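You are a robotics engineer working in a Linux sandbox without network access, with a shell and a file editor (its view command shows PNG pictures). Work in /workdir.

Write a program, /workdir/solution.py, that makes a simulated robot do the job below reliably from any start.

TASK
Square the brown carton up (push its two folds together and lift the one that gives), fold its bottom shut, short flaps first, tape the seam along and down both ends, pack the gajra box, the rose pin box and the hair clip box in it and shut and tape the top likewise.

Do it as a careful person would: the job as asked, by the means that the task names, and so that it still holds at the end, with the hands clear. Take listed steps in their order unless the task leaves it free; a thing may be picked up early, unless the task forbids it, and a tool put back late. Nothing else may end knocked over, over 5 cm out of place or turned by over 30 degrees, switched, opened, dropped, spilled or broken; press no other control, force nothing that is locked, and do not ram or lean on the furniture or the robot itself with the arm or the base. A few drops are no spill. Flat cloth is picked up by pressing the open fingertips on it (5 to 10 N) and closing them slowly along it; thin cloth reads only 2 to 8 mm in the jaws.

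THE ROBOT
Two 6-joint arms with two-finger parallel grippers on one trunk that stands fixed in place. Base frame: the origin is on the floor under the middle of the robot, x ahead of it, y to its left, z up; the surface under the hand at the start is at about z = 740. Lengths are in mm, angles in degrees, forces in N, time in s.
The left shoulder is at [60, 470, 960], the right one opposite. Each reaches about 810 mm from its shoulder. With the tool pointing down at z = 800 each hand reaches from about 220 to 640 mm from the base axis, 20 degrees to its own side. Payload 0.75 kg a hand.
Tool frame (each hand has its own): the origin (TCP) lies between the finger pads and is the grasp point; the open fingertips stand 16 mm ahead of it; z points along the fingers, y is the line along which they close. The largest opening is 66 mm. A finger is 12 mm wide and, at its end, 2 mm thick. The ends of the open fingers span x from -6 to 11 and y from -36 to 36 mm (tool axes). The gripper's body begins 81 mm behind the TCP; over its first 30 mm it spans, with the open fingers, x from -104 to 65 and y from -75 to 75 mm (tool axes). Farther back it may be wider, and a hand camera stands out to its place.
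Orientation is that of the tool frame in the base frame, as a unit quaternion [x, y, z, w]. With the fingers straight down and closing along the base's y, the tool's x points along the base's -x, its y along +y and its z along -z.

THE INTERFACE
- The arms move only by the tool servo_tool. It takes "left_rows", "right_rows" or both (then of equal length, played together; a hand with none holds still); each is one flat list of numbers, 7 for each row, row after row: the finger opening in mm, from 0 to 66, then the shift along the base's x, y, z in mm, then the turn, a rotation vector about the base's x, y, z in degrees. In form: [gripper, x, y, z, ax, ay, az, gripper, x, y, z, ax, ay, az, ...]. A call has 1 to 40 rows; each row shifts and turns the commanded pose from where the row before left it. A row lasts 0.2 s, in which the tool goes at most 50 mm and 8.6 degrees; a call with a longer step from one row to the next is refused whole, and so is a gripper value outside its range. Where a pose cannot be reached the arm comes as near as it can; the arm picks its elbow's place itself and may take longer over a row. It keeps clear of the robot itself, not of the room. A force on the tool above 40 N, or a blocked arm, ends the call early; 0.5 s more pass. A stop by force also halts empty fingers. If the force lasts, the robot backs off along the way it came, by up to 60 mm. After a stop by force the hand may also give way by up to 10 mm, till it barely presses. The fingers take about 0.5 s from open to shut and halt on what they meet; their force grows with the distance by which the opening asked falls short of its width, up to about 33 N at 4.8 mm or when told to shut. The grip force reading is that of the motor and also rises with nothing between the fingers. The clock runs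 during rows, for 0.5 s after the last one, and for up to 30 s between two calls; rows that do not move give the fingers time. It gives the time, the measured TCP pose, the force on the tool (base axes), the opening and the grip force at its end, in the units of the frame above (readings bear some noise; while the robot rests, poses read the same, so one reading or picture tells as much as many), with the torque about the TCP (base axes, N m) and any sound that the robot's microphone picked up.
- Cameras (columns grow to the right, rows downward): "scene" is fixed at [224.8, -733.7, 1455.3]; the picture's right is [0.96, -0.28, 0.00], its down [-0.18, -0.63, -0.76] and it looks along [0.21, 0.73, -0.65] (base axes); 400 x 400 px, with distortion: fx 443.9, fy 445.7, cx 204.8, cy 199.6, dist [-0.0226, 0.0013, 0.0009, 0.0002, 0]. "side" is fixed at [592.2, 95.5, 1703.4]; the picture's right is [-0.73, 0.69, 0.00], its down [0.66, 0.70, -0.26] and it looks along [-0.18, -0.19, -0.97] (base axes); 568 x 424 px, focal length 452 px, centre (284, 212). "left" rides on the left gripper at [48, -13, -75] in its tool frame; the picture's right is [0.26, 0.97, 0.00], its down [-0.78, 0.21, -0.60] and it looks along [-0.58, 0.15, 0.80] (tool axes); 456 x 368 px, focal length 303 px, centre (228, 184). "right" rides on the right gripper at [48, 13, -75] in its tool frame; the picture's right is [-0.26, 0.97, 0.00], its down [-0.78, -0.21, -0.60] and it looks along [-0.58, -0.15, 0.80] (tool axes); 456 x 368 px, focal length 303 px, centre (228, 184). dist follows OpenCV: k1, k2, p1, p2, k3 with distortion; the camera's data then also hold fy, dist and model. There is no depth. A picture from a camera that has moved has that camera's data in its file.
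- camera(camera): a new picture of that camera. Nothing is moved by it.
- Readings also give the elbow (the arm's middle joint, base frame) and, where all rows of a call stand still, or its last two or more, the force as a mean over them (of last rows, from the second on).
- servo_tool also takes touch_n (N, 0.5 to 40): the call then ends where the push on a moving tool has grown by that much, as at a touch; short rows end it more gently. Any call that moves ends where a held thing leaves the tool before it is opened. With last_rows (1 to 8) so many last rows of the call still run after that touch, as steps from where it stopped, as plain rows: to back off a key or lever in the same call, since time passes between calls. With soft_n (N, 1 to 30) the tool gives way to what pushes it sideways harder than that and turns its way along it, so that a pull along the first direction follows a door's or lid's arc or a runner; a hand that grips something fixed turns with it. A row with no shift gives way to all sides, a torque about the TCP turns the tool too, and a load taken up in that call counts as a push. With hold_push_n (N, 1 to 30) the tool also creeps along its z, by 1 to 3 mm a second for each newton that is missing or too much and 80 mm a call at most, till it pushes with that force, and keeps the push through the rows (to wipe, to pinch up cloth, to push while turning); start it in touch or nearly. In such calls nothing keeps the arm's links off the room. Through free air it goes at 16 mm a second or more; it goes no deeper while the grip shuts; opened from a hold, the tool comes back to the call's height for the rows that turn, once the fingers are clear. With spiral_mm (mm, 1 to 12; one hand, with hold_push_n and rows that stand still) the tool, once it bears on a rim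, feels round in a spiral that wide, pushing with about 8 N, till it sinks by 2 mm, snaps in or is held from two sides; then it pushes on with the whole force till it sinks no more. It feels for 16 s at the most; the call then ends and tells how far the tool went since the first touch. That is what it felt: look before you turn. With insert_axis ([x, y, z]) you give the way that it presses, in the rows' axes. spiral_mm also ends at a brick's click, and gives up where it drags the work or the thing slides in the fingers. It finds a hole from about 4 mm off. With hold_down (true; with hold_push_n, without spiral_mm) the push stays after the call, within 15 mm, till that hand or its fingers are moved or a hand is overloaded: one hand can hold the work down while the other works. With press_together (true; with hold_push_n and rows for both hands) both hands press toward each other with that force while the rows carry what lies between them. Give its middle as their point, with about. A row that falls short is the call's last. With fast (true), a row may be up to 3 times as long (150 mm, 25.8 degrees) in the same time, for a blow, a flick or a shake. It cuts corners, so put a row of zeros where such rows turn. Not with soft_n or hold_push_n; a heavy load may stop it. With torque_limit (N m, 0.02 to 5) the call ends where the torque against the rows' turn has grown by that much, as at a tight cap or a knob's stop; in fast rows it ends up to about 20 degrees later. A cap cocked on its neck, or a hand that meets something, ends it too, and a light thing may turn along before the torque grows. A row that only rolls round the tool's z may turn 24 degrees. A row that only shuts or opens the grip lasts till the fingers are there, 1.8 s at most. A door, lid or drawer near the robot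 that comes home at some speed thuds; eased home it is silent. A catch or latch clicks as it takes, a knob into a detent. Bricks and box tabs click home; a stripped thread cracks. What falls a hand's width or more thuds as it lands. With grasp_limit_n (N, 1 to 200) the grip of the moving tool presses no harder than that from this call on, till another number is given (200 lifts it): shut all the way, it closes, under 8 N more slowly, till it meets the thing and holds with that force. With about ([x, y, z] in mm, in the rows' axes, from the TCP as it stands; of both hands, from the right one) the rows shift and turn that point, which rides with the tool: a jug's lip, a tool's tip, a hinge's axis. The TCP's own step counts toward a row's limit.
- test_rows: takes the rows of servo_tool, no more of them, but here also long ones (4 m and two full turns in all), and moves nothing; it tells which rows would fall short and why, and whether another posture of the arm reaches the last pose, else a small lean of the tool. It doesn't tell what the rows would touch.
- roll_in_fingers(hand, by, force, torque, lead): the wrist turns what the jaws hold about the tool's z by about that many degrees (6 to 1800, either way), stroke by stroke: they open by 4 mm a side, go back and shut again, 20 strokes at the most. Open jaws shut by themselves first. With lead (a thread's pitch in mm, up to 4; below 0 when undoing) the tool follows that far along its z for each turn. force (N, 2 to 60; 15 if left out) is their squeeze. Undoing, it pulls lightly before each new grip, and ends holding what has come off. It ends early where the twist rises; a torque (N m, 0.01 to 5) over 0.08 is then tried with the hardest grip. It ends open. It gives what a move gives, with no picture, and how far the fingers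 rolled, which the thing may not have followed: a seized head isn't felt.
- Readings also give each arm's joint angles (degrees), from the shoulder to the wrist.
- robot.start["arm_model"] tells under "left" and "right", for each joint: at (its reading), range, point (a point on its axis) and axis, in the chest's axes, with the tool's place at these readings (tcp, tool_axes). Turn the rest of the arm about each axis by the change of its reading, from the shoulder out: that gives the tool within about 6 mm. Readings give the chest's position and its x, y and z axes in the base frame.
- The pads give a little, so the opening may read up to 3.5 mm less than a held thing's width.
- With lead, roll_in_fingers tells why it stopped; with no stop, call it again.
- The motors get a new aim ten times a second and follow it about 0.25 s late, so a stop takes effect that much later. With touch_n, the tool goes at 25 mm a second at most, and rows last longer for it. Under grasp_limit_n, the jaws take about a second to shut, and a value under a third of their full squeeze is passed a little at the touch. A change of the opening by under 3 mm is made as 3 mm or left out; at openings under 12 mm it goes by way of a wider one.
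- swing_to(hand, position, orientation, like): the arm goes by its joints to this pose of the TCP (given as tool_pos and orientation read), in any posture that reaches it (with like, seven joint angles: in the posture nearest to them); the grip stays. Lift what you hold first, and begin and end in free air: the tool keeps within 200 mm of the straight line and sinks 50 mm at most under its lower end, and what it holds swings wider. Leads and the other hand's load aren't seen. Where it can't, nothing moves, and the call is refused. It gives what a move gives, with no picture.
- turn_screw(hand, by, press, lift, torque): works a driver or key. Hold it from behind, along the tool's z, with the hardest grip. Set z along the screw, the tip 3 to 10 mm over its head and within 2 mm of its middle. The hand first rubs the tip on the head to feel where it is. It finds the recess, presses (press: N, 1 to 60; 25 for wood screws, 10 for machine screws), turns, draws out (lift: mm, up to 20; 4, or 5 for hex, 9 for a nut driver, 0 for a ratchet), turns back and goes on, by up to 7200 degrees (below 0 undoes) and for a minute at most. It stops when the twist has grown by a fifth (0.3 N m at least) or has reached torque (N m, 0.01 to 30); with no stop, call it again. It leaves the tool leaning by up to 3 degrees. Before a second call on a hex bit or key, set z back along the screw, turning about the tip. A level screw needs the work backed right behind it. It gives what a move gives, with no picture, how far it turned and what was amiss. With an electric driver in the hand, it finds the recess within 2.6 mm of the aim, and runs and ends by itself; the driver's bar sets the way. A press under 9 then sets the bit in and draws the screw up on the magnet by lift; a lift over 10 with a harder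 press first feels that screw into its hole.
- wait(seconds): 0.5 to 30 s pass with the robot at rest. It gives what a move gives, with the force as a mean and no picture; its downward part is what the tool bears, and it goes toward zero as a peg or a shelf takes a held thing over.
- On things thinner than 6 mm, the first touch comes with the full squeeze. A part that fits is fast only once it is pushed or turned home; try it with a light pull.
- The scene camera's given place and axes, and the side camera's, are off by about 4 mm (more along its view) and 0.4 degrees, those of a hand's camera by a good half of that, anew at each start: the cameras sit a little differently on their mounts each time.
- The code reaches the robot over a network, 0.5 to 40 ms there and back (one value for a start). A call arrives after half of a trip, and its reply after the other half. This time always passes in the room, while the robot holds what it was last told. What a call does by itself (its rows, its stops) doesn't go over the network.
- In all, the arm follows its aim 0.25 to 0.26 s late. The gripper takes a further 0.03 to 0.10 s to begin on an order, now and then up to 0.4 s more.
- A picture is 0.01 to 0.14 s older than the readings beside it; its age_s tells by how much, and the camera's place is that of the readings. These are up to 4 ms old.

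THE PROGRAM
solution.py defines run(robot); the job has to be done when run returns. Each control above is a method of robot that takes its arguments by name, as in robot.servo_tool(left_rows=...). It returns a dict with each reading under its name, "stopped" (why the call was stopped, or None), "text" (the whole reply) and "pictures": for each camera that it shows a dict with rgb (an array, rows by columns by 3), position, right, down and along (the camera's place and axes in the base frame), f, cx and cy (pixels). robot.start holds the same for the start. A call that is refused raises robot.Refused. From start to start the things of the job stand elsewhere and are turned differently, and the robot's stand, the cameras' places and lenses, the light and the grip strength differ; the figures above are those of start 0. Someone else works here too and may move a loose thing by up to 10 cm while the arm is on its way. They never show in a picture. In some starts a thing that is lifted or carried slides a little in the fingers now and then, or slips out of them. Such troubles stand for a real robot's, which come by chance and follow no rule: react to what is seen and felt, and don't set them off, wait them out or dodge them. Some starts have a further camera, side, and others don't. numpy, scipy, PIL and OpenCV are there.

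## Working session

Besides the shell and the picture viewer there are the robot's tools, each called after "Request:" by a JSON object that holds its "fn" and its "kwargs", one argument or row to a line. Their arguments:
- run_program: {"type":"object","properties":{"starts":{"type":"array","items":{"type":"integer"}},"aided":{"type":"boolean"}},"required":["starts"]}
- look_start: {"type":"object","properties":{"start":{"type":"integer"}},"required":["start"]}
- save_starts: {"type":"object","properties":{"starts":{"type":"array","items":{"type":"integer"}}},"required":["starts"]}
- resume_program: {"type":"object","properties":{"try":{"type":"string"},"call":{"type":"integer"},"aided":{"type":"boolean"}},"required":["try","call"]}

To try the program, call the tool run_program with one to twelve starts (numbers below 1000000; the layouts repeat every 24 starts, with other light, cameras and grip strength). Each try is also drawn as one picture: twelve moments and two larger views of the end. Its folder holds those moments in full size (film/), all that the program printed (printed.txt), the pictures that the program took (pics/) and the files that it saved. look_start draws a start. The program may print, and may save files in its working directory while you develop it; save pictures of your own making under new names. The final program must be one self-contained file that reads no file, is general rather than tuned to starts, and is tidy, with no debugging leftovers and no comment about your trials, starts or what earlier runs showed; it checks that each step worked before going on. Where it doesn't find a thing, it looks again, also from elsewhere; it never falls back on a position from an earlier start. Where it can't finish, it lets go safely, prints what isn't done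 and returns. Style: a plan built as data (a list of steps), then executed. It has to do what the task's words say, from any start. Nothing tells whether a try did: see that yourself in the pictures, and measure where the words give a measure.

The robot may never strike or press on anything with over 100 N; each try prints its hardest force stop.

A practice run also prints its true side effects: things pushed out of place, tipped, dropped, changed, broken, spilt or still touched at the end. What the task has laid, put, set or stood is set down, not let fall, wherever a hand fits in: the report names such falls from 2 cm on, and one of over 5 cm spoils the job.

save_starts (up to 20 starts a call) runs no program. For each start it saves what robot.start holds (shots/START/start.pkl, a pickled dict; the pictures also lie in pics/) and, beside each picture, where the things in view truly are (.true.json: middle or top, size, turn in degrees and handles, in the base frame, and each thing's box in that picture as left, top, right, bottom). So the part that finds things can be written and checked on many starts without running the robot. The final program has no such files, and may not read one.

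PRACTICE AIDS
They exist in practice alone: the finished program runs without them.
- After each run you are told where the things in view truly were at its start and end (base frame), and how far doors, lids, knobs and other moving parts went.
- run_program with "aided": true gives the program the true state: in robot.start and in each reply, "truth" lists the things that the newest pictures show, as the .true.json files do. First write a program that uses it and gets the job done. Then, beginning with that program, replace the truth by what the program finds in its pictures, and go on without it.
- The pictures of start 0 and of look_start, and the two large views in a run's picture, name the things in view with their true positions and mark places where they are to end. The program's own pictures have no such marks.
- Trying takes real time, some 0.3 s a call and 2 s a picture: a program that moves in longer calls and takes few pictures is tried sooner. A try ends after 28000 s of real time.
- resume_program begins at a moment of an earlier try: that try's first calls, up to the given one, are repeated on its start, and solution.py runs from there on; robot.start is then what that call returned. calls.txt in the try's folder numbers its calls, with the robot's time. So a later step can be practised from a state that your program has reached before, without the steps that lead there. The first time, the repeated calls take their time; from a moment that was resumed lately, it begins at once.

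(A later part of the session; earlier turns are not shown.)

Request:
{"fn": "run_program", "kwargs": {
  "starts": [51,52,53,54,55,56,57,58,59,60,61,62],
  "aided": true
}}

```text
start 51: the program ran to its end; ended at 1882 s after 796 calls; force stops 0; side effects: none; picture: runs/123_start51/film.png
truly, at the start (base frame, mm): brown carton middle [445.0, -131.0, 742.0], turned -96.0 degrees; gajra box middle [299.0, 128.0, 758.0], turned -166.0 degrees; brown carton inside top [406.0, -126.0, 813.0], turned -96.0 degrees; rose pin box middle [430.0, 150.0, 755.0], turned -90.0 degrees; hair clip box middle [459.0, 25.0, 757.0], turned -10.0 degrees; brown carton left bottom flap middle [371.0, -93.0, 748.0], turned to 0.0 degrees (shut 90.0, open 0.0); brown carton front bottom flap middle [364.0, -122.0, 742.0], turned to 0.0 degrees (shut 90.0, open 0.0); brown carton back bottom flap middle [349.0, -261.0, 751.0], turned to 0.0 degrees (shut 90.0, open 0.0); brown carton left wall middle [448.0, -101.0, 748.0], turned to 2.0 degrees (shut 90.0, open 0.0); brown carton right bottom flap middle [350.0, -292.0, 744.0], turned to -0.0 degrees (shut 90.0, open 0.0); brown carton back wall middle [430.0, -270.0, 751.0], turned to 178.0 degrees (shut 90.0, open 0.0); brown carton left top flap middle [525.0, -109.0, 748.0], turned to 0.0 degrees (shut 90.0, open 0.0); brown carton front top flap middle [526.0, -139.0, 742.0], turned to 0.0 degrees (shut 90.0, open 0.0); brown carton back top flap middle [511.0, -278.0, 751.0], turned to 0.0 degrees (shut 90.0, open 0.0)
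truly, at the end (base frame, mm): brown carton middle [349.0, -78.0, 787.0], turned 160.0 degrees; red tape gun middle [412.0, -494.0, 769.0], turned 9.0 degrees; silk kerchief middle [413.0, -691.0, 765.0], its own corners [[305.0, -710.0, 804.0], [325.0, -595.0, 740.0], [553.0, -729.0, 741.0], [463.0, -815.0, 776.0]], 27% lying open; brown carton back top flap middle [384.0, 25.0, 833.0], turned to 90.3 degrees (shut 90.0, open 0.0); brown carton right top flap middle [310.0, 13.0, 829.0], turned to 90.0 degrees (shut 90.0, open 0.0); brown carton back wall middle [396.0, 58.0, 787.0], turned to 90.8 degrees (shut 90.0, open 0.0)
truly, parts that move: brown carton left bottom flap turns from 90 (shut) to 0 (open) degrees: 0 at the start, -0.3 to 136.2 on the way, 89.8 at the end; brown carton front bottom flap turns from 90 (shut) to 0 (open) degrees: 0 at the start, 0 to 90.4 on the way, 90 at the end; brown carton back bottom flap turns from 90 (shut) to 0 (open) degrees: 0 at the start, -0.4 to 90.4 on the way, 90 at the end; brown carton left wall turns from 90 (shut) to 0 (open) degrees: 2 at the start, 2 to 135 on the way, 89.2 at the end; brown carton right bottom flap turns from 90 (shut) to 0 (open) degrees: -0 at the start, -0.5 to 136.9 on the way, 89.7 at the end; brown carton back wall turns from 90 (shut) to 0 (open) degrees: 178 at the start, 45 to 178 on the way, 90.8 at the end; brown carton left top flap turns from 90 (shut) to 0 (open) degrees: 0 at the start, 0 to 121.1 on the way, 90 at the end; brown carton front top flap turns from 90 (shut) to 0 (open) degrees: 0 at the start, -6.3 to 90.3 on the way, 90.2 at the end

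start 52: the program ran to its end; ended at 2392 s after 1028 calls; force stops 0; side effects: none; picture: runs/123_start52/film.png
truly, at the start (base frame, mm): brown carton middle [439.0, -140.0, 742.0], turned -88.0 degrees; gajra box middle [303.0, 68.0, 758.0], turned 88.0 degrees; brown carton inside top [400.0, -141.0, 813.0], turned -88.0 degrees; rose pin box middle [416.0, 136.0, 755.0], turned -105.0 degrees; hair clip box middle [506.0, 98.0, 757.0], turned -107.0 degrees; brown carton back bottom flap middle [364.0, -283.0, 751.0], turned to 0.0 degrees (shut 90.0, open 0.0); brown carton front bottom flap middle [358.0, -143.0, 742.0], turned to 0.0 degrees (shut 90.0, open 0.0); brown carton left bottom flap middle [361.0, -113.0, 748.0], turned to 0.0 degrees (shut 90.0, open 0.0); brown carton back wall middle [445.0, -279.0, 751.0], turned to 178.0 degrees (shut 90.0, open 0.0); brown carton left wall middle [438.0, -109.0, 748.0], turned to 2.0 degrees (shut 90.0, open 0.0); brown carton back top flap middle [526.0, -276.0, 751.0], turned to -0.0 degrees (shut 90.0, open 0.0); brown carton front top flap middle [520.0, -136.0, 742.0], turned to 0.0 degrees (shut 90.0, open 0.0); brown carton left top flap middle [515.0, -106.0, 748.0], turned to 0.0 degrees (shut 90.0, open 0.0); carton leaflet middle [655.0, -183.0, 873.0], turned -89.0 degrees; red tape gun middle [432.0, -499.0, 769.0], turned 3.0 degrees
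truly, at the end (base frame, mm): brown carton middle [351.0, -85.0, 787.0], turned 162.0 degrees; silk kerchief middle [413.0, -691.0, 765.0], its own corners [[305.0, -710.0, 804.0], [325.0, -595.0, 740.0], [553.0, -729.0, 741.0], [463.0, -815.0, 776.0]], 27% lying open; red tape gun middle [441.0, -506.0, 769.0], turned 4.0 degrees; brown carton back top flap middle [385.0, 18.0, 833.0], turned to 90.3 degrees (shut 90.0, open 0.0); brown carton back wall middle [396.0, 52.0, 787.0], turned to 90.2 degrees (shut 90.0, open 0.0); brown carton right top flap middle [311.0, 4.0, 829.0], turned to 90.0 degrees (shut 90.0, open 0.0)
truly, parts that move: brown carton back bottom flap turns from 90 (shut) to 0 (open) degrees: 0 at the start, -2.3 to 90.4 on the way, 90 at the end; brown carton front bottom flap turns from 90 (shut) to 0 (open) degrees: 0 at the start, -0.6 to 90.4 on the way, 90 at the end; brown carton left bottom flap turns from 90 (shut) to 0 (open) degrees: 0 at the start, -0.3 to 130.6 on the way, 89.7 at the end; brown carton back wall turns from 90 (shut) to 0 (open) degrees: 178 at the start, 45 to 178 on the way, 90.2 at the end; brown carton left wall turns from 90 (shut) to 0 (open) degrees: 2 at the start, 2 to 135 on the way, 89.8 at the end; brown carton back top flap turns from 90 (shut) to 0 (open) degrees: -0 at the start, -114.4 to 90.3 on the way, 90.3 at the end; brown carton front top flap turns from 90 (shut) to 0 (open) degrees: 0 at the start, -6 to 90.4 on the way, 90.2 at the end; brown carton left top flap turns from 90 (shut) to 0 (open) degrees: 0 at the start, 0 to 126.6 on the way, 90 at the end

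start 53: the program ran to its end; ended at 2949 s after 1320 calls; force stops 0; side effects: none; picture: runs/123_start53/film.png
truly, at the start (base frame, mm): brown carton middle [443.0, -216.0, 742.0], turned -90.0 degrees; gajra box middle [353.0, 4.0, 758.0], turned -86.0 degrees; brown carton inside top [403.0, -216.0, 813.0], turned -90.0 degrees; rose pin box middle [453.0, 4.0, 755.0], turned -95.0 degrees; hair clip box middle [595.0, -95.0, 757.0], turned 84.0 degrees; brown carton back bottom flap middle [362.0, -356.0, 751.0], turned to 0.0 degrees (shut 90.0, open 0.0); brown carton back wall middle [443.0, -356.0, 751.0], turned to 178.0 degrees (shut 90.0, open 0.0); brown carton front bottom flap middle [362.0, -216.0, 742.0], turned to 0.0 degrees (shut 90.0, open 0.0); brown carton left bottom flap middle [366.0, -186.0, 748.0], turned to 0.0 degrees (shut 90.0, open 0.0); brown carton left wall middle [443.0, -186.0, 748.0], turned to 2.0 degrees (shut 90.0, open 0.0); brown carton right bottom flap middle [366.0, -386.0, 744.0], turned to -0.0 degrees (shut 90.0, open 0.0); brown carton right wall middle [443.0, -386.0, 744.0], turned to 2.0 degrees (shut 90.0, open 0.0); brown carton back top flap middle [524.0, -356.0, 751.0], turned to 0.0 degrees (shut 90.0, open 0.0); brown carton left top flap middle [520.0, -186.0, 748.0], turned to 0.0 degrees (shut 90.0, open 0.0); brown carton front top flap middle [524.0, -216.0, 742.0], turned to 0.0 degrees (shut 90.0, open 0.0); carton leaflet middle [742.0, -286.0, 873.0], turned -90.0 degrees
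truly, at the end (base frame, mm): brown carton middle [399.0, -119.0, 787.0], turned 166.0 degrees; red tape gun middle [469.0, -590.0, 769.0], turned 1.0 degrees; silk kerchief middle [463.0, -791.0, 765.0], its own corners [[355.0, -810.0, 804.0], [375.0, -695.0, 740.0], [603.0, -829.0, 741.0], [513.0, -915.0, 776.0]], 27% lying open
truly, parts that move: brown carton back bottom flap turns from 90 (shut) to 0 (open) degrees: 0 at the start, -1.6 to 90.4 on the way, 90 at the end; brown carton back wall turns from 90 (shut) to 0 (open) degrees: 178 at the start, 45 to 178 on the way, 90.3 at the end; brown carton front bottom flap turns from 90 (shut) to 0 (open) degrees: 0 at the start, -0.1 to 90.4 on the way, 90 at the end; brown carton left bottom flap turns from 90 (shut) to 0 (open) degrees: 0 at the start, -0.2 to 135.3 on the way, 89.7 at the end; brown carton left wall turns from 90 (shut) to 0 (open) degrees: 2 at the start, 2 to 135 on the way, 89.7 at the end; brown carton right bottom flap turns from 90 (shut) to 0 (open) degrees: -0 at the start, -0 to 135.2 on the way, 89.7 at the end; brown carton right wall turns from 90 (shut) to 0 (open) degrees: 2 at the start, 2 to 135 on the way, 89.7 at the end; brown carton back top flap turns from 90 (shut) to 0 (open) degrees: 0 at the start, -115.1 to 90.4 on the way, 90.3 at the end

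start 54: the program ran to its end; ended at 2421 s after 1052 calls; force stops 0; side effects: none; picture: runs/123_start54/film.png
truly, at the start (base frame, mm): brown carton middle [366.0, -62.0, 742.0], turned -60.0 degrees; gajra box middle [390.0, 175.0, 758.0], turned 152.0 degrees; brown carton inside top [332.0, -82.0, 813.0], turned -60.0 degrees; rose pin box middle [699.0, 173.0, 755.0], turned -49.0 degrees; hair clip box middle [523.0, 90.0, 757.0], turned 48.0 degrees; brown carton left bottom flap middle [284.0, -75.0, 748.0], turned to 0.0 degrees (shut 90.0, open 0.0); brown carton front bottom flap middle [296.0, -103.0, 742.0], turned to 0.0 degrees (shut 90.0, open 0.0); brown carton back bottom flap middle [366.0, -224.0, 751.0], turned to 0.0 degrees (shut 90.0, open 0.0); brown carton left wall middle [351.0, -36.0, 748.0], turned to 2.0 degrees (shut 90.0, open 0.0); brown carton back wall middle [437.0, -183.0, 751.0], turned to 178.0 degrees (shut 90.0, open 0.0); brown carton right bottom flap middle [385.0, -248.0, 744.0], turned to -0.0 degrees (shut 90.0, open 0.0); brown carton right wall middle [452.0, -209.0, 744.0], turned to 2.0 degrees (shut 90.0, open 0.0); brown carton left top flap middle [418.0, 3.0, 748.0], turned to 0.0 degrees (shut 90.0, open 0.0); brown carton front top flap middle [436.0, -21.0, 742.0], turned to 0.0 degrees (shut 90.0, open 0.0); brown carton back top flap middle [507.0, -142.0, 751.0], turned to 0.0 degrees (shut 90.0, open 0.0); red tape gun middle [441.0, -394.0, 769.0], turned -1.0 degrees
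truly, at the end (base frame, mm): brown carton middle [351.0, -84.0, 787.0], turned 162.0 degrees; silk kerchief middle [463.0, -641.0, 765.0], its own corners [[355.0, -660.0, 804.0], [375.0, -545.0, 740.0], [603.0, -679.0, 741.0], [513.0, -765.0, 776.0]], 27% lying open; red tape gun middle [446.0, -403.0, 769.0], turned -3.0 degrees; brown carton back top flap middle [383.0, 19.0, 833.0], turned to 90.3 degrees (shut 90.0, open 0.0); brown carton back wall middle [394.0, 53.0, 787.0], turned to 90.9 degrees (shut 90.0, open 0.0); brown carton right top flap middle [310.0, 6.0, 829.0], turned to 90.0 degrees (shut 90.0, open 0.0)
truly, parts that move: brown carton left bottom flap turns from 90 (shut) to 0 (open) degrees: 0 at the start, -0.3 to 135.6 on the way, 89.7 at the end; brown carton front bottom flap turns from 90 (shut) to 0 (open) degrees: 0 at the start, 0 to 90.4 on the way, 89.9 at the end; brown carton back bottom flap turns from 90 (shut) to 0 (open) degrees: 0 at the start, -0.1 to 90.4 on the way, 90 at the end; brown carton left wall turns from 90 (shut) to 0 (open) degrees: 2 at the start, 2 to 135 on the way, 89.1 at the end; brown carton back wall turns from 90 (shut) to 0 (open) degrees: 178 at the start, 45 to 178 on the way, 90.9 at the end; brown carton right bottom flap turns from 90 (shut) to 0 (open) degrees: -0 at the start, -0 to 130.8 on the way, 89.7 at the end; brown carton right wall turns from 90 (shut) to 0 (open) degrees: 2 at the start, 2 to 135 on the way, 89.1 at the end; brown carton left top flap turns from 90 (shut) to 0 (open) degrees: 0 at the start, 0 to 129.1 on the way, 90 at the end

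start 55: the program ran to its end; ended at 1770 s after 759 calls; force stops 0; side effects: none; picture: runs/123_start55/film.png
truly, at the start (base frame, mm): brown carton middle [407.0, -83.0, 742.0], turned -70.0 degrees; gajra box middle [349.0, 160.0, 758.0], turned -168.0 degrees; brown carton inside top [370.0, -97.0, 813.0], turned -70.0 degrees; rose pin box middle [494.0, 107.0, 755.0], turned 159.0 degrees; hair clip box middle [644.0, 159.0, 757.0], turned -176.0 degrees; brown carton left bottom flap middle [324.0, -82.0, 748.0], turned to 0.0 degrees (shut 90.0, open 0.0); brown carton front bottom flap middle [331.0, -112.0, 742.0], turned to 0.0 degrees (shut 90.0, open 0.0); brown carton back bottom flap middle [379.0, -243.0, 751.0], turned to 0.0 degrees (shut 90.0, open 0.0); brown carton left wall middle [396.0, -55.0, 748.0], turned to 2.0 degrees (shut 90.0, open 0.0); brown carton left top flap middle [469.0, -28.0, 748.0], turned to 0.0 degrees (shut 90.0, open 0.0); brown carton back wall middle [456.0, -215.0, 751.0], turned to 178.0 degrees (shut 90.0, open 0.0); brown carton right bottom flap middle [393.0, -270.0, 744.0], turned to -0.0 degrees (shut 90.0, open 0.0); brown carton right wall middle [466.0, -243.0, 744.0], turned to 2.0 degrees (shut 90.0, open 0.0); brown carton front top flap middle [483.0, -55.0, 742.0], turned to 0.0 degrees (shut 90.0, open 0.0); brown carton back top flap middle [532.0, -186.0, 751.0], turned to 0.0 degrees (shut 90.0, open 0.0); brown carton right top flap middle [539.0, -216.0, 744.0], turned to -0.0 degrees (shut 90.0, open 0.0)
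truly, at the end (base frame, mm): brown carton middle [356.0, -85.0, 787.0], turned 161.0 degrees; silk kerchief middle [463.0, -641.0, 765.0], its own corners [[355.0, -660.0, 804.0], [375.0, -545.0, 740.0], [603.0, -679.0, 741.0], [513.0, -765.0, 776.0]], 27% lying open; red tape gun middle [459.0, -453.0, 769.0], turned -11.0 degrees; brown carton back top flap middle [390.0, 18.0, 833.0], turned to 90.3 degrees (shut 90.0, open 0.0); brown carton back wall middle [402.0, 52.0, 787.0], turned to 90.6 degrees (shut 90.0, open 0.0); brown carton right top flap middle [317.0, 5.0, 829.0], turned to 90.0 degrees (shut 90.0, open 0.0)
truly, parts that move: brown carton left bottom flap turns from 90 (shut) to 0 (open) degrees: 0 at the start, 0 to 137.4 on the way, 89.7 at the end; brown carton front bottom flap turns from 90 (shut) to 0 (open) degrees: 0 at the start, -0.8 to 90.3 on the way, 90 at the end; brown carton back bottom flap turns from 90 (shut) to 0 (open) degrees: 0 at the start, -0.2 to 90.3 on the way, 90 at the end; brown carton left wall turns from 90 (shut) to 0 (open) degrees: 2 at the start, 2 to 135 on the way, 89.4 at the end; brown carton left top flap turns from 90 (shut) to 0 (open) degrees: 0 at the start, 0 to 128.3 on the way, 90 at the end; brown carton back wall turns from 90 (shut) to 0 (open) degrees: 178 at the start, 45 to 178 on the way, 90.6 at the end; brown carton right bottom flap turns from 90 (shut) to 0 (open) degrees: -0 at the start, -0 to 137.8 on the way, 89.7 at the end; brown carton right wall turns from 90 (shut) to 0 (open) degrees: 2 at the start, 2 to 135 on the way, 89.4 at the end

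start 56: the program ran to its end; ended at 1225 s after 530 calls; force stops 0; side effects: none; picture: runs/123_start56/film.png
truly, at the start (base frame, mm): brown carton middle [393.0, -116.0, 742.0], turned -90.0 degrees; gajra box middle [303.0, 104.0, 758.0], turned -86.0 degrees; brown carton inside top [353.0, -116.0, 813.0], turned -90.0 degrees; rose pin box middle [423.0, 45.0, 755.0], turned -91.0 degrees; hair clip box middle [591.0, 103.0, 757.0], turned 123.0 degrees; brown carton left bottom flap middle [316.0, -86.0, 748.0], turned to 0.0 degrees (shut 90.0, open 0.0); brown carton front bottom flap middle [312.0, -116.0, 742.0], turned to 0.0 degrees (shut 90.0, open 0.0); brown carton left wall middle [393.0, -86.0, 748.0], turned to 2.0 degrees (shut 90.0, open 0.0); brown carton back bottom flap middle [312.0, -256.0, 751.0], turned to 0.0 degrees (shut 90.0, open 0.0); brown carton back wall middle [393.0, -256.0, 751.0], turned to 178.0 degrees (shut 90.0, open 0.0); brown carton right bottom flap middle [316.0, -286.0, 744.0], turned to -0.0 degrees (shut 90.0, open 0.0); brown carton left top flap middle [470.0, -86.0, 748.0], turned to 0.0 degrees (shut 90.0, open 0.0); brown carton front top flap middle [474.0, -116.0, 742.0], turned to 0.0 degrees (shut 90.0, open 0.0); brown carton right wall middle [393.0, -286.0, 744.0], turned to 2.0 degrees (shut 90.0, open 0.0); brown carton back top flap middle [474.0, -256.0, 751.0], turned to 0.0 degrees (shut 90.0, open 0.0); brown carton right top flap middle [471.0, -286.0, 744.0], turned to -0.0 degrees (shut 90.0, open 0.0)
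truly, at the end (base frame, mm): brown carton middle [341.0, -88.0, 856.0], turned -19.0 degrees; gajra box middle [283.0, 191.0, 758.0], turned 179.0 degrees; brown carton inside top [364.0, -20.0, 896.0], turned -19.0 degrees; rose pin box middle [415.0, 187.0, 755.0], turned 179.0 degrees; hair clip box middle [591.0, 103.0, 757.0], turned 123.0 degrees; red tape gun middle [231.0, -281.0, 767.0], turned 80.0 degrees; brown carton front bottom flap middle [352.0, -54.0, 902.0], turned to 90.0 degrees (shut 90.0, open 0.0); brown carton back wall middle [389.0, 48.0, 856.0], turned to 90.4 degrees (shut 90.0, open 0.0); brown carton right bottom flap middle [427.0, -42.0, 898.0], turned to 90.0 degrees (shut 90.0, open 0.0); brown carton back bottom flap middle [377.0, 14.0, 902.0], turned to 90.3 degrees (shut 90.0, open 0.0); brown carton left bottom flap middle [302.0, 2.0, 898.0], turned to 90.0 degrees (shut 90.0, open 0.0); brown carton front top flap middle [341.0, -88.0, 775.0], turned to -0.4 degrees (shut 90.0, open 0.0); brown carton right wall middle [461.0, -54.0, 856.0], turned to 89.6 degrees (shut 90.0, open 0.0); silk kerchief middle [413.0, -691.0, 765.0], its own corners [[305.0, -710.0, 804.0], [325.0, -595.0, 740.0], [553.0, -729.0, 741.0], [463.0, -815.0, 776.0]], 27% lying open
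truly, parts that move: brown carton left bottom flap turns from 90 (shut) to 0 (open) degrees: 0 at the start, 0 to 137.4 on the way, 90 at the end; brown carton front bottom flap turns from 90 (shut) to 0 (open) degrees: 0 at the start, -0.3 to 90.3 on the way, 90 at the end; brown carton left wall turns from 90 (shut) to 0 (open) degrees: 2 at the start, 2 to 135 on the way, 89.6 at the end; brown carton back bottom flap turns from 90 (shut) to 0 (open) degrees: 0 at the start, -0.1 to 90.4 on the way, 90.3 at the end; brown carton back wall turns from 90 (shut) to 0 (open) degrees: 178 at the start, 45 to 178 on the way, 90.4 at the end; brown carton right bottom flap turns from 90 (shut) to 0 (open) degrees: -0 at the start, -0 to 133.8 on the way, 90 at the end; brown carton left top flap turns from 90 (shut) to 0 (open) degrees: 0 at the start, 0 to 0 on the way, -0 at the end; brown carton front top flap turns from 90 (shut) to 0 (open) degrees: 0 at the start, -6.8 to 2.2 on the way, -0.4 at the end

start 57: the program ran to its end; ended at 2269 s after 965 calls; force stops 0; side effects: none; picture: runs/123_start57/film.png
truly, at the start (base frame, mm): brown carton middle [424.0, -131.0, 742.0], turned -102.0 degrees; gajra box middle [384.0, 162.0, 758.0], turned -173.0 degrees; brown carton inside top [386.0, -123.0, 813.0], turned -102.0 degrees; rose pin box middle [500.0, 32.0, 755.0], turned -174.0 degrees; hair clip box middle [626.0, 151.0, 757.0], turned -68.0 degrees; brown carton front bottom flap middle [345.0, -114.0, 742.0], turned to 0.0 degrees (shut 90.0, open 0.0); brown carton left bottom flap middle [355.0, -85.0, 748.0], turned to 0.0 degrees (shut 90.0, open 0.0); brown carton back bottom flap middle [315.0, -250.0,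 751.0], turned to 0.0 degrees (shut 90.0, open 0.0); brown carton left wall middle [431.0, -102.0, 748.0], turned to 2.0 degrees (shut 90.0, open 0.0); brown carton back wall middle [394.0, -268.0, 751.0], turned to 178.0 degrees (shut 90.0, open 0.0); brown carton right bottom flap middle [312.0, -280.0, 744.0], turned to -0.0 degrees (shut 90.0, open 0.0); brown carton right wall middle [388.0, -297.0, 744.0], turned to 2.0 degrees (shut 90.0, open 0.0); brown carton left top flap middle [506.0, -118.0, 748.0], turned to 0.0 degrees (shut 90.0, open 0.0); brown carton front top flap middle [504.0, -149.0, 742.0], turned to 0.0 degrees (shut 90.0, open 0.0); brown carton back top flap middle [474.0, -285.0, 751.0], turned to 0.0 degrees (shut 90.0, open 0.0); brown carton right top flap middle [463.0, -314.0, 744.0], turned to -0.0 degrees (shut 90.0, open 0.0)
truly, at the end (base frame, mm): brown carton middle [354.0, -78.0, 787.0], turned 161.0 degrees; silk kerchief middle [463.0, -691.0, 765.0], its own corners [[355.0, -710.0, 804.0], [375.0, -595.0, 740.0], [603.0, -729.0, 741.0], [513.0, -815.0, 776.0]], 27% lying open; red tape gun middle [453.0, -468.0, 769.0], turned -14.0 degrees; brown carton back top flap middle [388.0, 24.0, 833.0], turned to 90.3 degrees (shut 90.0, open 0.0); brown carton back wall middle [400.0, 58.0, 787.0], turned to 90.5 degrees (shut 90.0, open 0.0); brown carton right top flap middle [314.0, 12.0, 829.0], turned to 90.0 degrees (shut 90.0, open 0.0)
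truly, parts that move: brown carton front bottom flap turns from 90 (shut) to 0 (open) degrees: 0 at the start, -0.3 to 90.4 on the way, 90 at the end; brown carton left bottom flap turns from 90 (shut) to 0 (open) degrees: 0 at the start, -0.2 to 133.8 on the way, 89.7 at the end; brown carton back bottom flap turns from 90 (shut) to 0 (open) degrees: 0 at the start, -0.7 to 90.4 on the way, 90 at the end; brown carton left wall turns from 90 (shut) to 0 (open) degrees: 2 at the start, 2 to 135 on the way, 89.5 at the end; brown carton back wall turns from 90 (shut) to 0 (open) degrees: 178 at the start, 45 to 178 on the way, 90.5 at the end; brown carton right bottom flap turns from 90 (shut) to 0 (open) degrees: -0 at the start, -0 to 135.2 on the way, 89.7 at the end; brown carton right wall turns from 90 (shut) to 0 (open) degrees: 2 at the start, 2 to 135 on the way, 89.5 at the end; brown carton left top flap turns from 90 (shut) to 0 (open) degrees: 0 at the start, 0 to 129.1 on the way, 90 at the end

start 58: the program ran to its end; ended at 2306 s after 1030 calls; force stops 0; side effects: none; picture: runs/123_start58/film.png
truly, at the start (base frame, mm): gajra box middle [342.0, 102.0, 758.0], turned -2.0 degrees; brown carton inside top [403.0, -66.0, 813.0], turned -90.0 degrees; rose pin box middle [405.0, 202.0, 755.0], turned 43.0 degrees; hair clip box middle [633.0, 141.0, 757.0], turned 63.0 degrees; brown carton left bottom flap middle [366.0, -36.0, 748.0], turned to 0.0 degrees (shut 90.0, open 0.0); brown carton front bottom flap middle [362.0, -66.0, 742.0], turned to 0.0 degrees (shut 90.0, open 0.0); brown carton back bottom flap middle [362.0, -206.0, 751.0], turned to 0.0 degrees (shut 90.0, open 0.0); brown carton left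 wall middle [443.0, -36.0, 748.0], turned to 2.0 degrees (shut 90.0, open 0.0); brown carton back wall middle [443.0, -206.0, 751.0], turned to 178.0 degrees (shut 90.0, open 0.0); brown carton right bottom flap middle [366.0, -236.0, 744.0], turned to -0.0 degrees (shut 90.0, open 0.0); brown carton right wall middle [443.0, -236.0, 744.0], turned to 2.0 degrees (shut 90.0, open 0.0); brown carton left top flap middle [520.0, -36.0, 748.0], turned to 0.0 degrees (shut 90.0, open 0.0); brown carton front top flap middle [524.0, -66.0, 742.0], turned to 0.0 degrees (shut 90.0, open 0.0); brown carton back top flap middle [524.0, -206.0, 751.0], turned to 0.0 degrees (shut 90.0, open 0.0); brown carton right top flap middle [521.0, -236.0, 744.0], turned to -0.0 degrees (shut 90.0, open 0.0); red tape gun middle [462.0, -437.0, 769.0], turned 2.0 degrees
truly, at the end (base frame, mm): brown carton middle [355.0, -81.0, 787.0], turned 160.0 degrees; red tape gun middle [464.0, -437.0, 769.0], turned -14.0 degrees; brown carton front top flap middle [367.0, -47.0, 833.0], turned to 90.2 degrees (shut 90.0, open 0.0); silk kerchief middle [463.0, -641.0, 765.0], its own corners [[355.0, -660.0, 804.0], [375.0, -545.0, 740.0], [603.0, -679.0, 741.0], [513.0, -765.0, 776.0]], 27% lying open; brown carton back top flap middle [390.0, 21.0, 833.0], turned to 90.3 degrees (shut 90.0, open 0.0); brown carton right top flap middle [316.0, 10.0, 829.0], turned to 90.0 degrees (shut 90.0, open 0.0); brown carton back wall middle [402.0, 55.0, 787.0], turned to 90.7 degrees (shut 90.0, open 0.0); brown carton left top flap middle [441.0, -36.0, 829.0], turned to 90.0 degrees (shut 90.0, open 0.0)
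truly, parts that move: brown carton left bottom flap turns from 90 (shut) to 0 (open) degrees: 0 at the start, -0.2 to 139.1 on the way, 89.7 at the end; brown carton front bottom flap turns from 90 (shut) to 0 (open) degrees: 0 at the start, 0 to 90.4 on the way, 90 at the end; brown carton back bottom flap turns from 90 (shut) to 0 (open) degrees: 0 at the start, -0.2 to 90.4 on the way, 90 at the end; brown carton left wall turns from 90 (shut) to 0 (open) degrees: 2 at the start, 2 to 135 on the way, 89.3 at the end; brown carton back wall turns from 90 (shut) to 0 (open) degrees: 178 at the start, 45 to 178 on the way, 90.7 at the end; brown carton right bottom flap turns from 90 (shut) to 0 (open) degrees: -0 at the start, -0 to 137.6 on the way, 89.7 at the end; brown carton right wall turns from 90 (shut) to 0 (open) degrees: 2 at the start, 2 to 135 on the way, 89.3 at the end; brown carton left top flap turns from 90 (shut) to 0 (open) degrees: 0 at the start, 0 to 129.4 on the way, 90 at the end

start 59: the program ran to its end; ended at 2312 s after 1012 calls; force stops 0; side effects: none; picture: runs/123_start59/film.png
truly, at the start (base frame, mm): gajra box middle [345.0, 148.0, 758.0], turned -106.0 degrees; brown carton inside top [424.0, -106.0, 813.0], turned -111.0 degrees; rose pin box middle [517.0, 125.0, 755.0], turned -121.0 degrees; hair clip box middle [658.0, 160.0, 757.0], turned 8.0 degrees; brown carton back bottom flap middle [336.0, -222.0, 751.0], turned to 0.0 degrees (shut 90.0, open 0.0); brown carton front bottom flap middle [385.0, -91.0, 742.0], turned to 0.0 degrees (shut 90.0, open 0.0); brown carton left bottom flap middle [399.0, -64.0, 748.0], turned to 0.0 degrees (shut 90.0, open 0.0); brown carton right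 bottom flap middle [329.0, -252.0, 744.0], turned to -0.0 degrees (shut 90.0, open 0.0); brown carton back wall middle [412.0, -251.0, 751.0], turned to 178.0 degrees (shut 90.0, open 0.0); brown carton left wall middle [472.0, -92.0, 748.0], turned to 2.0 degrees (shut 90.0, open 0.0); brown carton right wall middle [401.0, -279.0, 744.0], turned to 2.0 degrees (shut 90.0, open 0.0); brown carton back top flap middle [488.0, -279.0, 751.0], turned to 0.0 degrees (shut 90.0, open 0.0); brown carton front top flap middle [537.0, -149.0, 742.0], turned to 0.0 degrees (shut 90.0, open 0.0); brown carton left top flap middle [544.0, -119.0, 748.0], turned to 0.0 degrees (shut 90.0, open 0.0); brown carton right top flap middle [474.0, -306.0, 744.0], turned to -0.0 degrees (shut 90.0, open 0.0); carton leaflet middle [728.0, -154.0, 873.0], turned -86.0 degrees
truly, at the end (base frame, mm): brown carton middle [370.0, -87.0, 787.0], turned 164.0 degrees; silk kerchief middle [463.0, -691.0, 765.0], its own corners [[355.0, -710.0, 804.0], [375.0, -595.0, 740.0], [603.0, -729.0, 741.0], [513.0, -815.0, 776.0]], 27% lying open; brown carton back top flap middle [397.0, 18.0, 833.0], turned to 90.3 degrees (shut 90.0, open 0.0); brown carton back wall middle [407.0, 52.0, 787.0], turned to 91.4 degrees (shut 90.0, open 0.0); brown carton right top flap middle [325.0, 2.0, 829.0], turned to 90.0 degrees (shut 90.0, open 0.0)
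truly, parts that move: brown carton back bottom flap turns from 90 (shut) to 0 (open) degrees: 0 at the start, -0.2 to 90.4 on the way, 90 at the end; brown carton front bottom flap turns from 90 (shut) to 0 (open) degrees: 0 at the start, -0.3 to 90.4 on the way, 90 at the end; brown carton left bottom flap turns from 90 (shut) to 0 (open) degrees: 0 at the start, -0.2 to 136.3 on the way, 89.7 at the end; brown carton right bottom flap turns from 90 (shut) to 0 (open) degrees: -0 at the start, -0 to 135.3 on the way, 89.7 at the end; brown carton back wall turns from 90 (shut) to 0 (open) degrees: 178 at the start, 45 to 178 on the way, 91.4 at the end; brown carton left wall turns from 90 (shut) to 0 (open) degrees: 2 at the start, 2 to 135 on the way, 88.6 at the end; brown carton right wall turns from 90 (shut) to 0 (open) degrees: 2 at the start, 2 to 135 on the way, 88.6 at the end; brown carton back top flap turns from 90 (shut) to 0 (open) degrees: 0 at the start, -118 to 90.3 on the way, 90.3 at the end

start 60: the program ran to its end; ended at 2960 s after 1307 calls; force stops 0; side effects: none; picture: runs/123_start60/film.png
truly, at the start (base frame, mm): brown carton middle [443.0, -66.0, 742.0], turned -90.0 degrees; gajra box middle [363.0, 180.0, 758.0], turned 73.0 degrees; brown carton inside top [403.0, -66.0, 813.0], turned -90.0 degrees; rose pin box middle [469.0, 170.0, 755.0], turned 72.0 degrees; hair clip box middle [594.0, 182.0, 757.0], turned -57.0 degrees; brown carton left bottom flap middle [366.0, -36.0, 748.0], turned to 0.0 degrees (shut 90.0, open 0.0); brown carton front bottom flap middle [362.0, -66.0, 742.0], turned to 0.0 degrees (shut 90.0, open 0.0); brown carton back bottom flap middle [362.0, -206.0, 751.0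], turned to 0.0 degrees (shut 90.0, open 0.0); brown carton left wall middle [443.0, -36.0, 748.0], turned to 2.0 degrees (shut 90.0, open 0.0); brown carton back wall middle [443.0, -206.0, 751.0], turned to 178.0 degrees (shut 90.0, open 0.0); brown carton left top flap middle [520.0, -36.0, 748.0], turned to 0.0 degrees (shut 90.0, open 0.0); brown carton front top flap middle [524.0, -66.0, 742.0], turned to 0.0 degrees (shut 90.0, open 0.0); brown carton back top flap middle [524.0, -206.0, 751.0], turned to 0.0 degrees (shut 90.0, open 0.0)
truly, at the end (base frame, mm): brown carton middle [356.0, -76.0, 787.0], turned 160.0 degrees; silk kerchief middle [463.0, -641.0, 765.0], its own corners [[355.0, -660.0, 804.0], [375.0, -545.0, 740.0], [603.0, -679.0, 741.0], [513.0, -765.0, 776.0]], 27% lying open; red tape gun middle [472.0, -447.0, 769.0], turned -11.0 degrees; brown carton right top flap middle [317.0, 15.0, 829.0], turned to 90.0 degrees (shut 90.0, open 0.0); brown carton back top flap middle [392.0, 26.0, 833.0], turned to 90.3 degrees (shut 90.0, open 0.0); brown carton back wall middle [404.0, 60.0, 787.0], turned to 90.5 degrees (shut 90.0, open 0.0)
truly, parts that move: brown carton left bottom flap turns from 90 (shut) to 0 (open) degrees: 0 at the start, 0 to 134.5 on the way, 89.7 at the end; brown carton front bottom flap turns from 90 (shut) to 0 (open) degrees: 0 at the start, 0 to 90.4 on the way, 90 at the end; brown carton back bottom flap turns from 90 (shut) to 0 (open) degrees: 0 at the start, -0.2 to 90.4 on the way, 90 at the end; brown carton left wall turns from 90 (shut) to 0 (open) degrees: 2 at the start, 2 to 135 on the way, 89.5 at the end; brown carton back wall turns from 90 (shut) to 0 (open) degrees: 178 at the start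, 45 to 178 on the way, 90.5 at the end; brown carton left top flap turns from 90 (shut) to 0 (open) degrees: 0 at the start, 0 to 129.4 on the way, 90 at the end; brown carton front top flap turns from 90 (shut) to 0 (open) degrees: 0 at the start, -6.2 to 90.3 on the way, 90.3 at the end; brown carton back top flap turns from 90 (shut) to 0 (open) degrees: 0 at the start, -118 to 90.3 on the way, 90.3 at the end

start 61: the program ran to its end; ended at 2172 s after 950 calls; force stops 1, the hardest at 53 N; side effects: none; picture: runs/123_start61/film.png
truly, at the start (base frame, mm): gajra box middle [318.0, 163.0, 758.0], turned -110.0 degrees; brown carton inside top [434.0, -18.0, 813.0], turned -97.0 degrees; rose pin box middle [441.0, 185.0, 755.0], turned 96.0 degrees; hair clip box middle [594.0, 190.0, 757.0], turned 50.0 degrees; brown carton back bottom flap middle [376.0, -152.0, 751.0], turned to 0.0 degrees (shut 90.0, open 0.0); brown carton right bottom flap middle [376.0, -182.0, 744.0], turned to -0.0 degrees (shut 90.0, open 0.0); brown carton front bottom flap middle [392.0, -13.0, 742.0], turned to 0.0 degrees (shut 90.0, open 0.0); brown carton back wall middle [457.0, -161.0, 751.0], turned to 178.0 degrees (shut 90.0, open 0.0); brown carton left bottom flap middle [400.0, 17.0, 748.0], turned to 0.0 degrees (shut 90.0, open 0.0); brown carton right wall middle [453.0, -191.0, 744.0], turned to 2.0 degrees (shut 90.0, open 0.0); brown carton left wall middle [477.0, 8.0, 748.0], turned to 2.0 degrees (shut 90.0, open 0.0); brown carton back top flap middle [538.0, -171.0, 751.0], turned to 0.0 degrees (shut 90.0, open 0.0); brown carton right top flap middle [530.0, -200.0, 744.0], turned to -0.0 degrees (shut 90.0, open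 0.0); brown carton front top flap middle [554.0, -32.0, 742.0], turned to 0.0 degrees (shut 90.0, open 0.0); brown carton left top flap middle [554.0, -2.0, 748.0], turned to 0.0 degrees (shut 90.0, open 0.0); red tape gun middle [456.0, -414.0, 769.0], turned -8.0 degrees
truly, at the end (base frame, mm): brown carton middle [356.0, -95.0, 787.0], turned 160.0 degrees; silk kerchief middle [463.0, -641.0, 765.0], its own corners [[355.0, -660.0, 804.0], [375.0, -545.0, 740.0], [603.0, -679.0, 741.0], [513.0, -765.0, 776.0]], 27% lying open; red tape gun middle [459.0, -421.0, 769.0], turned -6.0 degrees
truly, parts that move: brown carton back bottom flap turns from 90 (shut) to 0 (open) degrees: 0 at the start, -0.5 to 90.4 on the way, 90 at the end; brown carton right bottom flap turns from 90 (shut) to 0 (open) degrees: -0 at the start, -0 to 137.4 on the way, 89.7 at the end; brown carton front bottom flap turns from 90 (shut) to 0 (open) degrees: 0 at the start, -0.7 to 90.4 on the way, 90 at the end; brown carton back wall turns from 90 (shut) to 0 (open) degrees: 178 at the start, 45 to 178 on the way, 90.9 at the end; brown carton left bottom flap turns from 90 (shut) to 0 (open) degrees: 0 at the start, -0.1 to 136.1 on the way, 89.7 at the end; brown carton right wall turns from 90 (shut) to 0 (open) degrees: 2 at the start, 2 to 135 on the way, 89.1 at the end; brown carton left wall turns from 90 (shut) to 0 (open) degrees: 2 at the start, 2 to 135 on the way, 89.1 at the end; brown carton back top flap turns from 90 (shut) to 0 (open) degrees: 0 at the start, -118.4 to 90.3 on the way, 90.3 at the end

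start 62: the program ran to its end; ended at 3116 s after 1457 calls; force stops 0; side effects: none; picture: runs/123_start62/film.png
truly, at the start (base frame, mm): brown carton middle [397.0, -129.0, 742.0], turned -90.0 degrees; gajra box middle [297.0, 59.0, 758.0], turned 108.0 degrees; brown carton inside top [358.0, -129.0, 813.0], turned -90.0 degrees; rose pin box middle [520.0, 185.0, 755.0], turned 10.0 degrees; hair clip box middle [429.0, 52.0, 757.0], turned -49.0 degrees; brown carton left bottom flap middle [320.0, -99.0, 748.0], turned to 0.0 degrees (shut 90.0, open 0.0); brown carton front bottom flap middle [316.0, -129.0, 742.0], turned to 0.0 degrees (shut 90.0, open 0.0); brown carton back bottom flap middle [315.0, -269.0, 751.0], turned to 0.0 degrees (shut 90.0, open 0.0); brown carton left wall middle [397.0, -99.0, 748.0], turned to 2.0 degrees (shut 90.0, open 0.0); brown carton back wall middle [396.0, -269.0, 751.0], turned to 178.0 degrees (shut 90.0, open 0.0); brown carton right bottom flap middle [319.0, -299.0, 744.0], turned to -0.0 degrees (shut 90.0, open 0.0); brown carton right wall middle [396.0, -300.0, 744.0], turned to 2.0 degrees (shut 90.0, open 0.0); brown carton left top flap middle [475.0, -100.0, 748.0], turned to 0.0 degrees (shut 90.0, open 0.0); brown carton front top flap middle [478.0, -130.0, 742.0], turned to 0.0 degrees (shut 90.0, open 0.0); brown carton back top flap middle [478.0, -270.0, 751.0], turned to 0.0 degrees (shut 90.0, open 0.0); brown carton right top flap middle [473.0, -300.0, 744.0], turned to -0.0 degrees (shut 90.0, open 0.0)
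truly, at the end (base frame, mm): brown carton middle [340.0, -79.0, 787.0], turned 164.0 degrees; brown carton back top flap middle [369.0, 25.0, 833.0], turned to 90.3 degrees (shut 90.0, open 0.0); brown carton back wall middle [379.0, 59.0, 787.0], turned to 90.4 degrees (shut 90.0, open 0.0); brown carton right top flap middle [296.0, 9.0, 829.0], turned to 90.0 degrees (shut 90.0, open 0.0); brown carton left top flap middle [423.0, -29.0, 829.0], turned to 90.0 degrees (shut 90.0, open 0.0); brown carton front top flap middle [350.0, -45.0, 833.0], turned to 90.1 degrees (shut 90.0, open 0.0); brown carton right wall middle [262.0, 19.0, 787.0], turned to 89.6 degrees (shut 90.0, open 0.0); brown carton left wall middle [457.0, -38.0, 787.0], turned to 89.6 degrees (shut 90.0, open 0.0); red tape gun middle [430.0, -206.0, 769.0], turned -168.0 degrees; carton leaflet middle [665.0, -89.0, 873.0], turned -79.0 degrees
truly, parts that move: brown carton left bottom flap turns from 90 (shut) to 0 (open) degrees: 0 at the start, -0.1 to 134.9 on the way, 89.7 at the end; brown carton front bottom flap turns from 90 (shut) to 0 (open) degrees: 0 at the start, 0 to 90.4 on the way, 90 at the end; brown carton back bottom flap turns from 90 (shut) to 0 (open) degrees: 0 at the start, -0.1 to 90.4 on the way, 90 at the end; brown carton left wall turns from 90 (shut) to 0 (open) degrees: 2 at the start, 2 to 135 on the way, 89.6 at the end; brown carton back wall turns from 90 (shut) to 0 (open) degrees: 178 at the start, 45 to 178 on the way, 90.4 at the end; brown carton right bottom flap turns from 90 (shut) to 0 (open) degrees: -0 at the start, -0.2 to 132.9 on the way, 89.7 at the end; brown carton right wall turns from 90 (shut) to 0 (open) degrees: 2 at the start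, 2 to 135 on the way, 89.6 at the end; brown carton left top flap turns from 90 (shut) to 0 (open) degrees: 0 at the start, 0 to 129.4 on the way, 90 at the end
```

```bash
cd /workdir; cat sm.sh; for s in 51 52 53 54 55 56 57 58 59 60 61 62; do echo "== $s"; cat runs/123_start$s/printed.txt | head -20 | cut -c1-200; grep -n "stripes" runs/123_start$s/log.txt | cut -c1-200; done
```

```text
#!/bin/bash
for d in $(ls -d runs/$1_* | sort -V); do echo "## ${d##*start} $(grep -E '== END|GAVE|FAILED' $d/log.txt | cut -c1-80)"; awk '/^== /{s=$2} /Trying|STOPPED|SHORT|thud|moved\?|nose None|rips (False|[01] )|did not get/{print s": "$0}' $d/log.txt | sed -E 's/; the commanded.*//; s/\(the readings.*//; s/  +/ /g' | cut -c1-130 | head -${2:-10}; done
== 51
31:  stripes [60, 66, 71, 73] [70, 73, 84, 85] [127, 221] [0, -1]
47:  stripes [63, 66, 71, 71] [72, 75, 82, 82] [70, 156] [2, -1]
63:  stripes [63, 66, 69, 64] [74, 76, 77, 76] [18, 116] [40, 36]
94:  stripes [72, 81, 86, 86] [91, 85, 77, 74] [65, 106] [43, 44]
== 52
41:  stripes [54, 59, 65, 66] [67, 76, 81, 83] [17, 101] [4, -1]
60:  stripes [53, 58, 65, 66] [69, 77, 83, 84] [10, -1] [6, -1]
80:  stripes [71, 61, 65, 68] [78, 79, 83, 83] [12, -1] [3, -1]
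99:  stripes [59, 63, 68, 68] [69, 76, 83, 83] [98, 93] [7, -1]
146:  stripes [55, 58, 60, 65] [79, 77, 72, 71] [7, -1] [2, -1]
167:  stripes [53, 57, 58, 61] [79, 78, 73, 64] [76, 48] [26, 20]
== 53
45:  stripes [83, 84, 84, 81] [84, 85, 82, 84] [0, -1] [29, 44]
59:  stripes [84, 85, 84, 82] [84, 85, 83, 84] [1, -1] [21, 44]
73:  stripes [84, 85, 85, 84] [84, 85, 83, 83] [2, -1] [11, -1]
88:  stripes [83, 84, 86, 83] [84, 85, 85, 84] [7, -1] [44, 41]
124:  stripes [83, 83, 85, 87] [80, 79, 88, 90] [4, -1] [6, -1]
146:  stripes [83, 83, 83, 84] [81, 86, 91, 84] [5, -1] [43, 37]
162:  stripes [85, 86, 84, 87] [81, 88, 91, 81] [6, -1] [18, 17]
== 54
35:  stripes [83, 84, 87, 88] [84, 86, 86, 86] [9, -1] [1, -1]
53:  stripes [85, 82, 89, 91] [85, 83, 85, 84] [12, -1] [2, -1]
70:  stripes [83, 84, 87, 89] [80, 85, 85, 85] [14, -1] [43, 34]
100:  stripes [83, 84, 85, 88] [83, 82, 81, 79] [9, -1] [2, -1]
132:  stripes [83, 86, 85, 87] [84, 82, 80, 81] [85, 71] [33, 32]
== 55
30:  stripes [114, 109, 96, 87] [113, 115, 111, 104] [74, 74] [25, 17]
88:  stripes [97, 88, 85, 84] [102, 112, 115, 105] [78, 20] [6, -1]
102:  stripes [90, 81, 75, 78] [96, 106, 113, 109] [96, 27] [36, 35]
== 56
44:  stripes [46, 50, 55, 60] [64, 76, 82, 81] [3, -1] [47, 9]
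64:  stripes [46, 52, 57, 60] [65, 72, 80, 79] [8, -1] [47, 13]
== 57
46:  stripes [86, 87, 90, 92] [83, 84, 83, 82] [30, 102] [3, -1]
60:  stripes [85, 89, 90, 91] [84, 87, 85, 84] [27, 98] [4, -1]
75:  stripes [86, 91, 93, 87] [84, 85, 83, 84] [32, 82] [4, -1]
113:  stripes [83, 84, 84, 87] [81, 76, 77, 70] [15, 73] [5, -1]
135:  stripes [84, 83, 84, 90] [80, 77, 76, 73] [15, 70] [36, 26]
== 58
34:  stripes [68, 69, 64, 64] [74, 80, 82, 82] [4, -1] [0, -1]
54:  stripes [62, 55, 62, 63] [71, 78, 83, 79] [1, -1] [39, 41]
71:  stripes [50, 54, 61, 64] [71, 78, 82, 78] [3, -1] [38, 34]
110:  stripes [58, 51, 53, 56] [64, 71, 71, 69] [2, -1] [6, -1]
126:  stripes [46, 50, 53, 55] [71, 69, 68, 62] [69, 44] [28, 22]
== 59
36:  stripes [83, 85, 90, 90] [84, 86, 84, 82] [3, -1] [38, 42]
57:  stripes [84, 82, 87, 89] [86, 87, 84, 83] [6, -1] [36, 41]
72:  stripes [86, 83, 89, 91] [84, 85, 86, 84] [4, -1] [38, 42]
121:  stripes [85, 86, 85, 87] [80, 80, 76, 78] [4, -1] [30, 29]
145:  stripes [86, 83, 83, 88] [82, 79, 75, 77] [2, -1] [30, 28]
== 60
33:  stripes [68, 69, 64, 65] [70, 78, 79, 78] [2, -1] [6, -1]
69:  stripes [70, 67, 69, 67] [70, 73, 78, 76] [7, -1] [0, -1]
90:  stripes [70, 70, 69, 70] [69, 72, 76, 76] [15, 73] [0, -1]
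120:  stripes [68, 64, 67, 67] [65, 65, 67, 67] [11, -1] [5, -1]
137:  stripes [68, 67, 65, 67] [67, 66, 68, 65] [9, -1] [38, 36]
153:  stripes [70, 67, 67, 68] [68, 68, 67, 70] [8, -1] [35, 34]
== 61
33:  stripes [79, 78, 75, 74] [81, 83, 87, 82] [102, 93] [1, -1]
49:  stripes [79, 76, 74, 75] [82, 82, 87, 82] [81, 88] [7, -1]
66:  stripes [77, 75, 75, 80] [80, 82, 87, 82] [46, 87] [4, -1]
126:  stripes [79, 78, 74, 72] [79, 79, 79, 76] [83, 84] [4, -1]
142:  stripes [81, 75, 74, 73] [81, 79, 79, 78] [94, 84] [39, 37]
== 62
47:  stripes [83, 70, 62, 64] [81, 72, 79, 45] [11, -1] [3, -1]
92:  stripes [83, 70, 62, 64] [83, 73, 77, 65] [14, -1] [1, -1]
130:  stripes [81, 67, 63, 65] [84, 75, 79, 73] [19, 88] [2, -1]
164:  stripes [79, 76, 65, 66] [78, 70, 67, 72] [20, 16] [6, -1]
```

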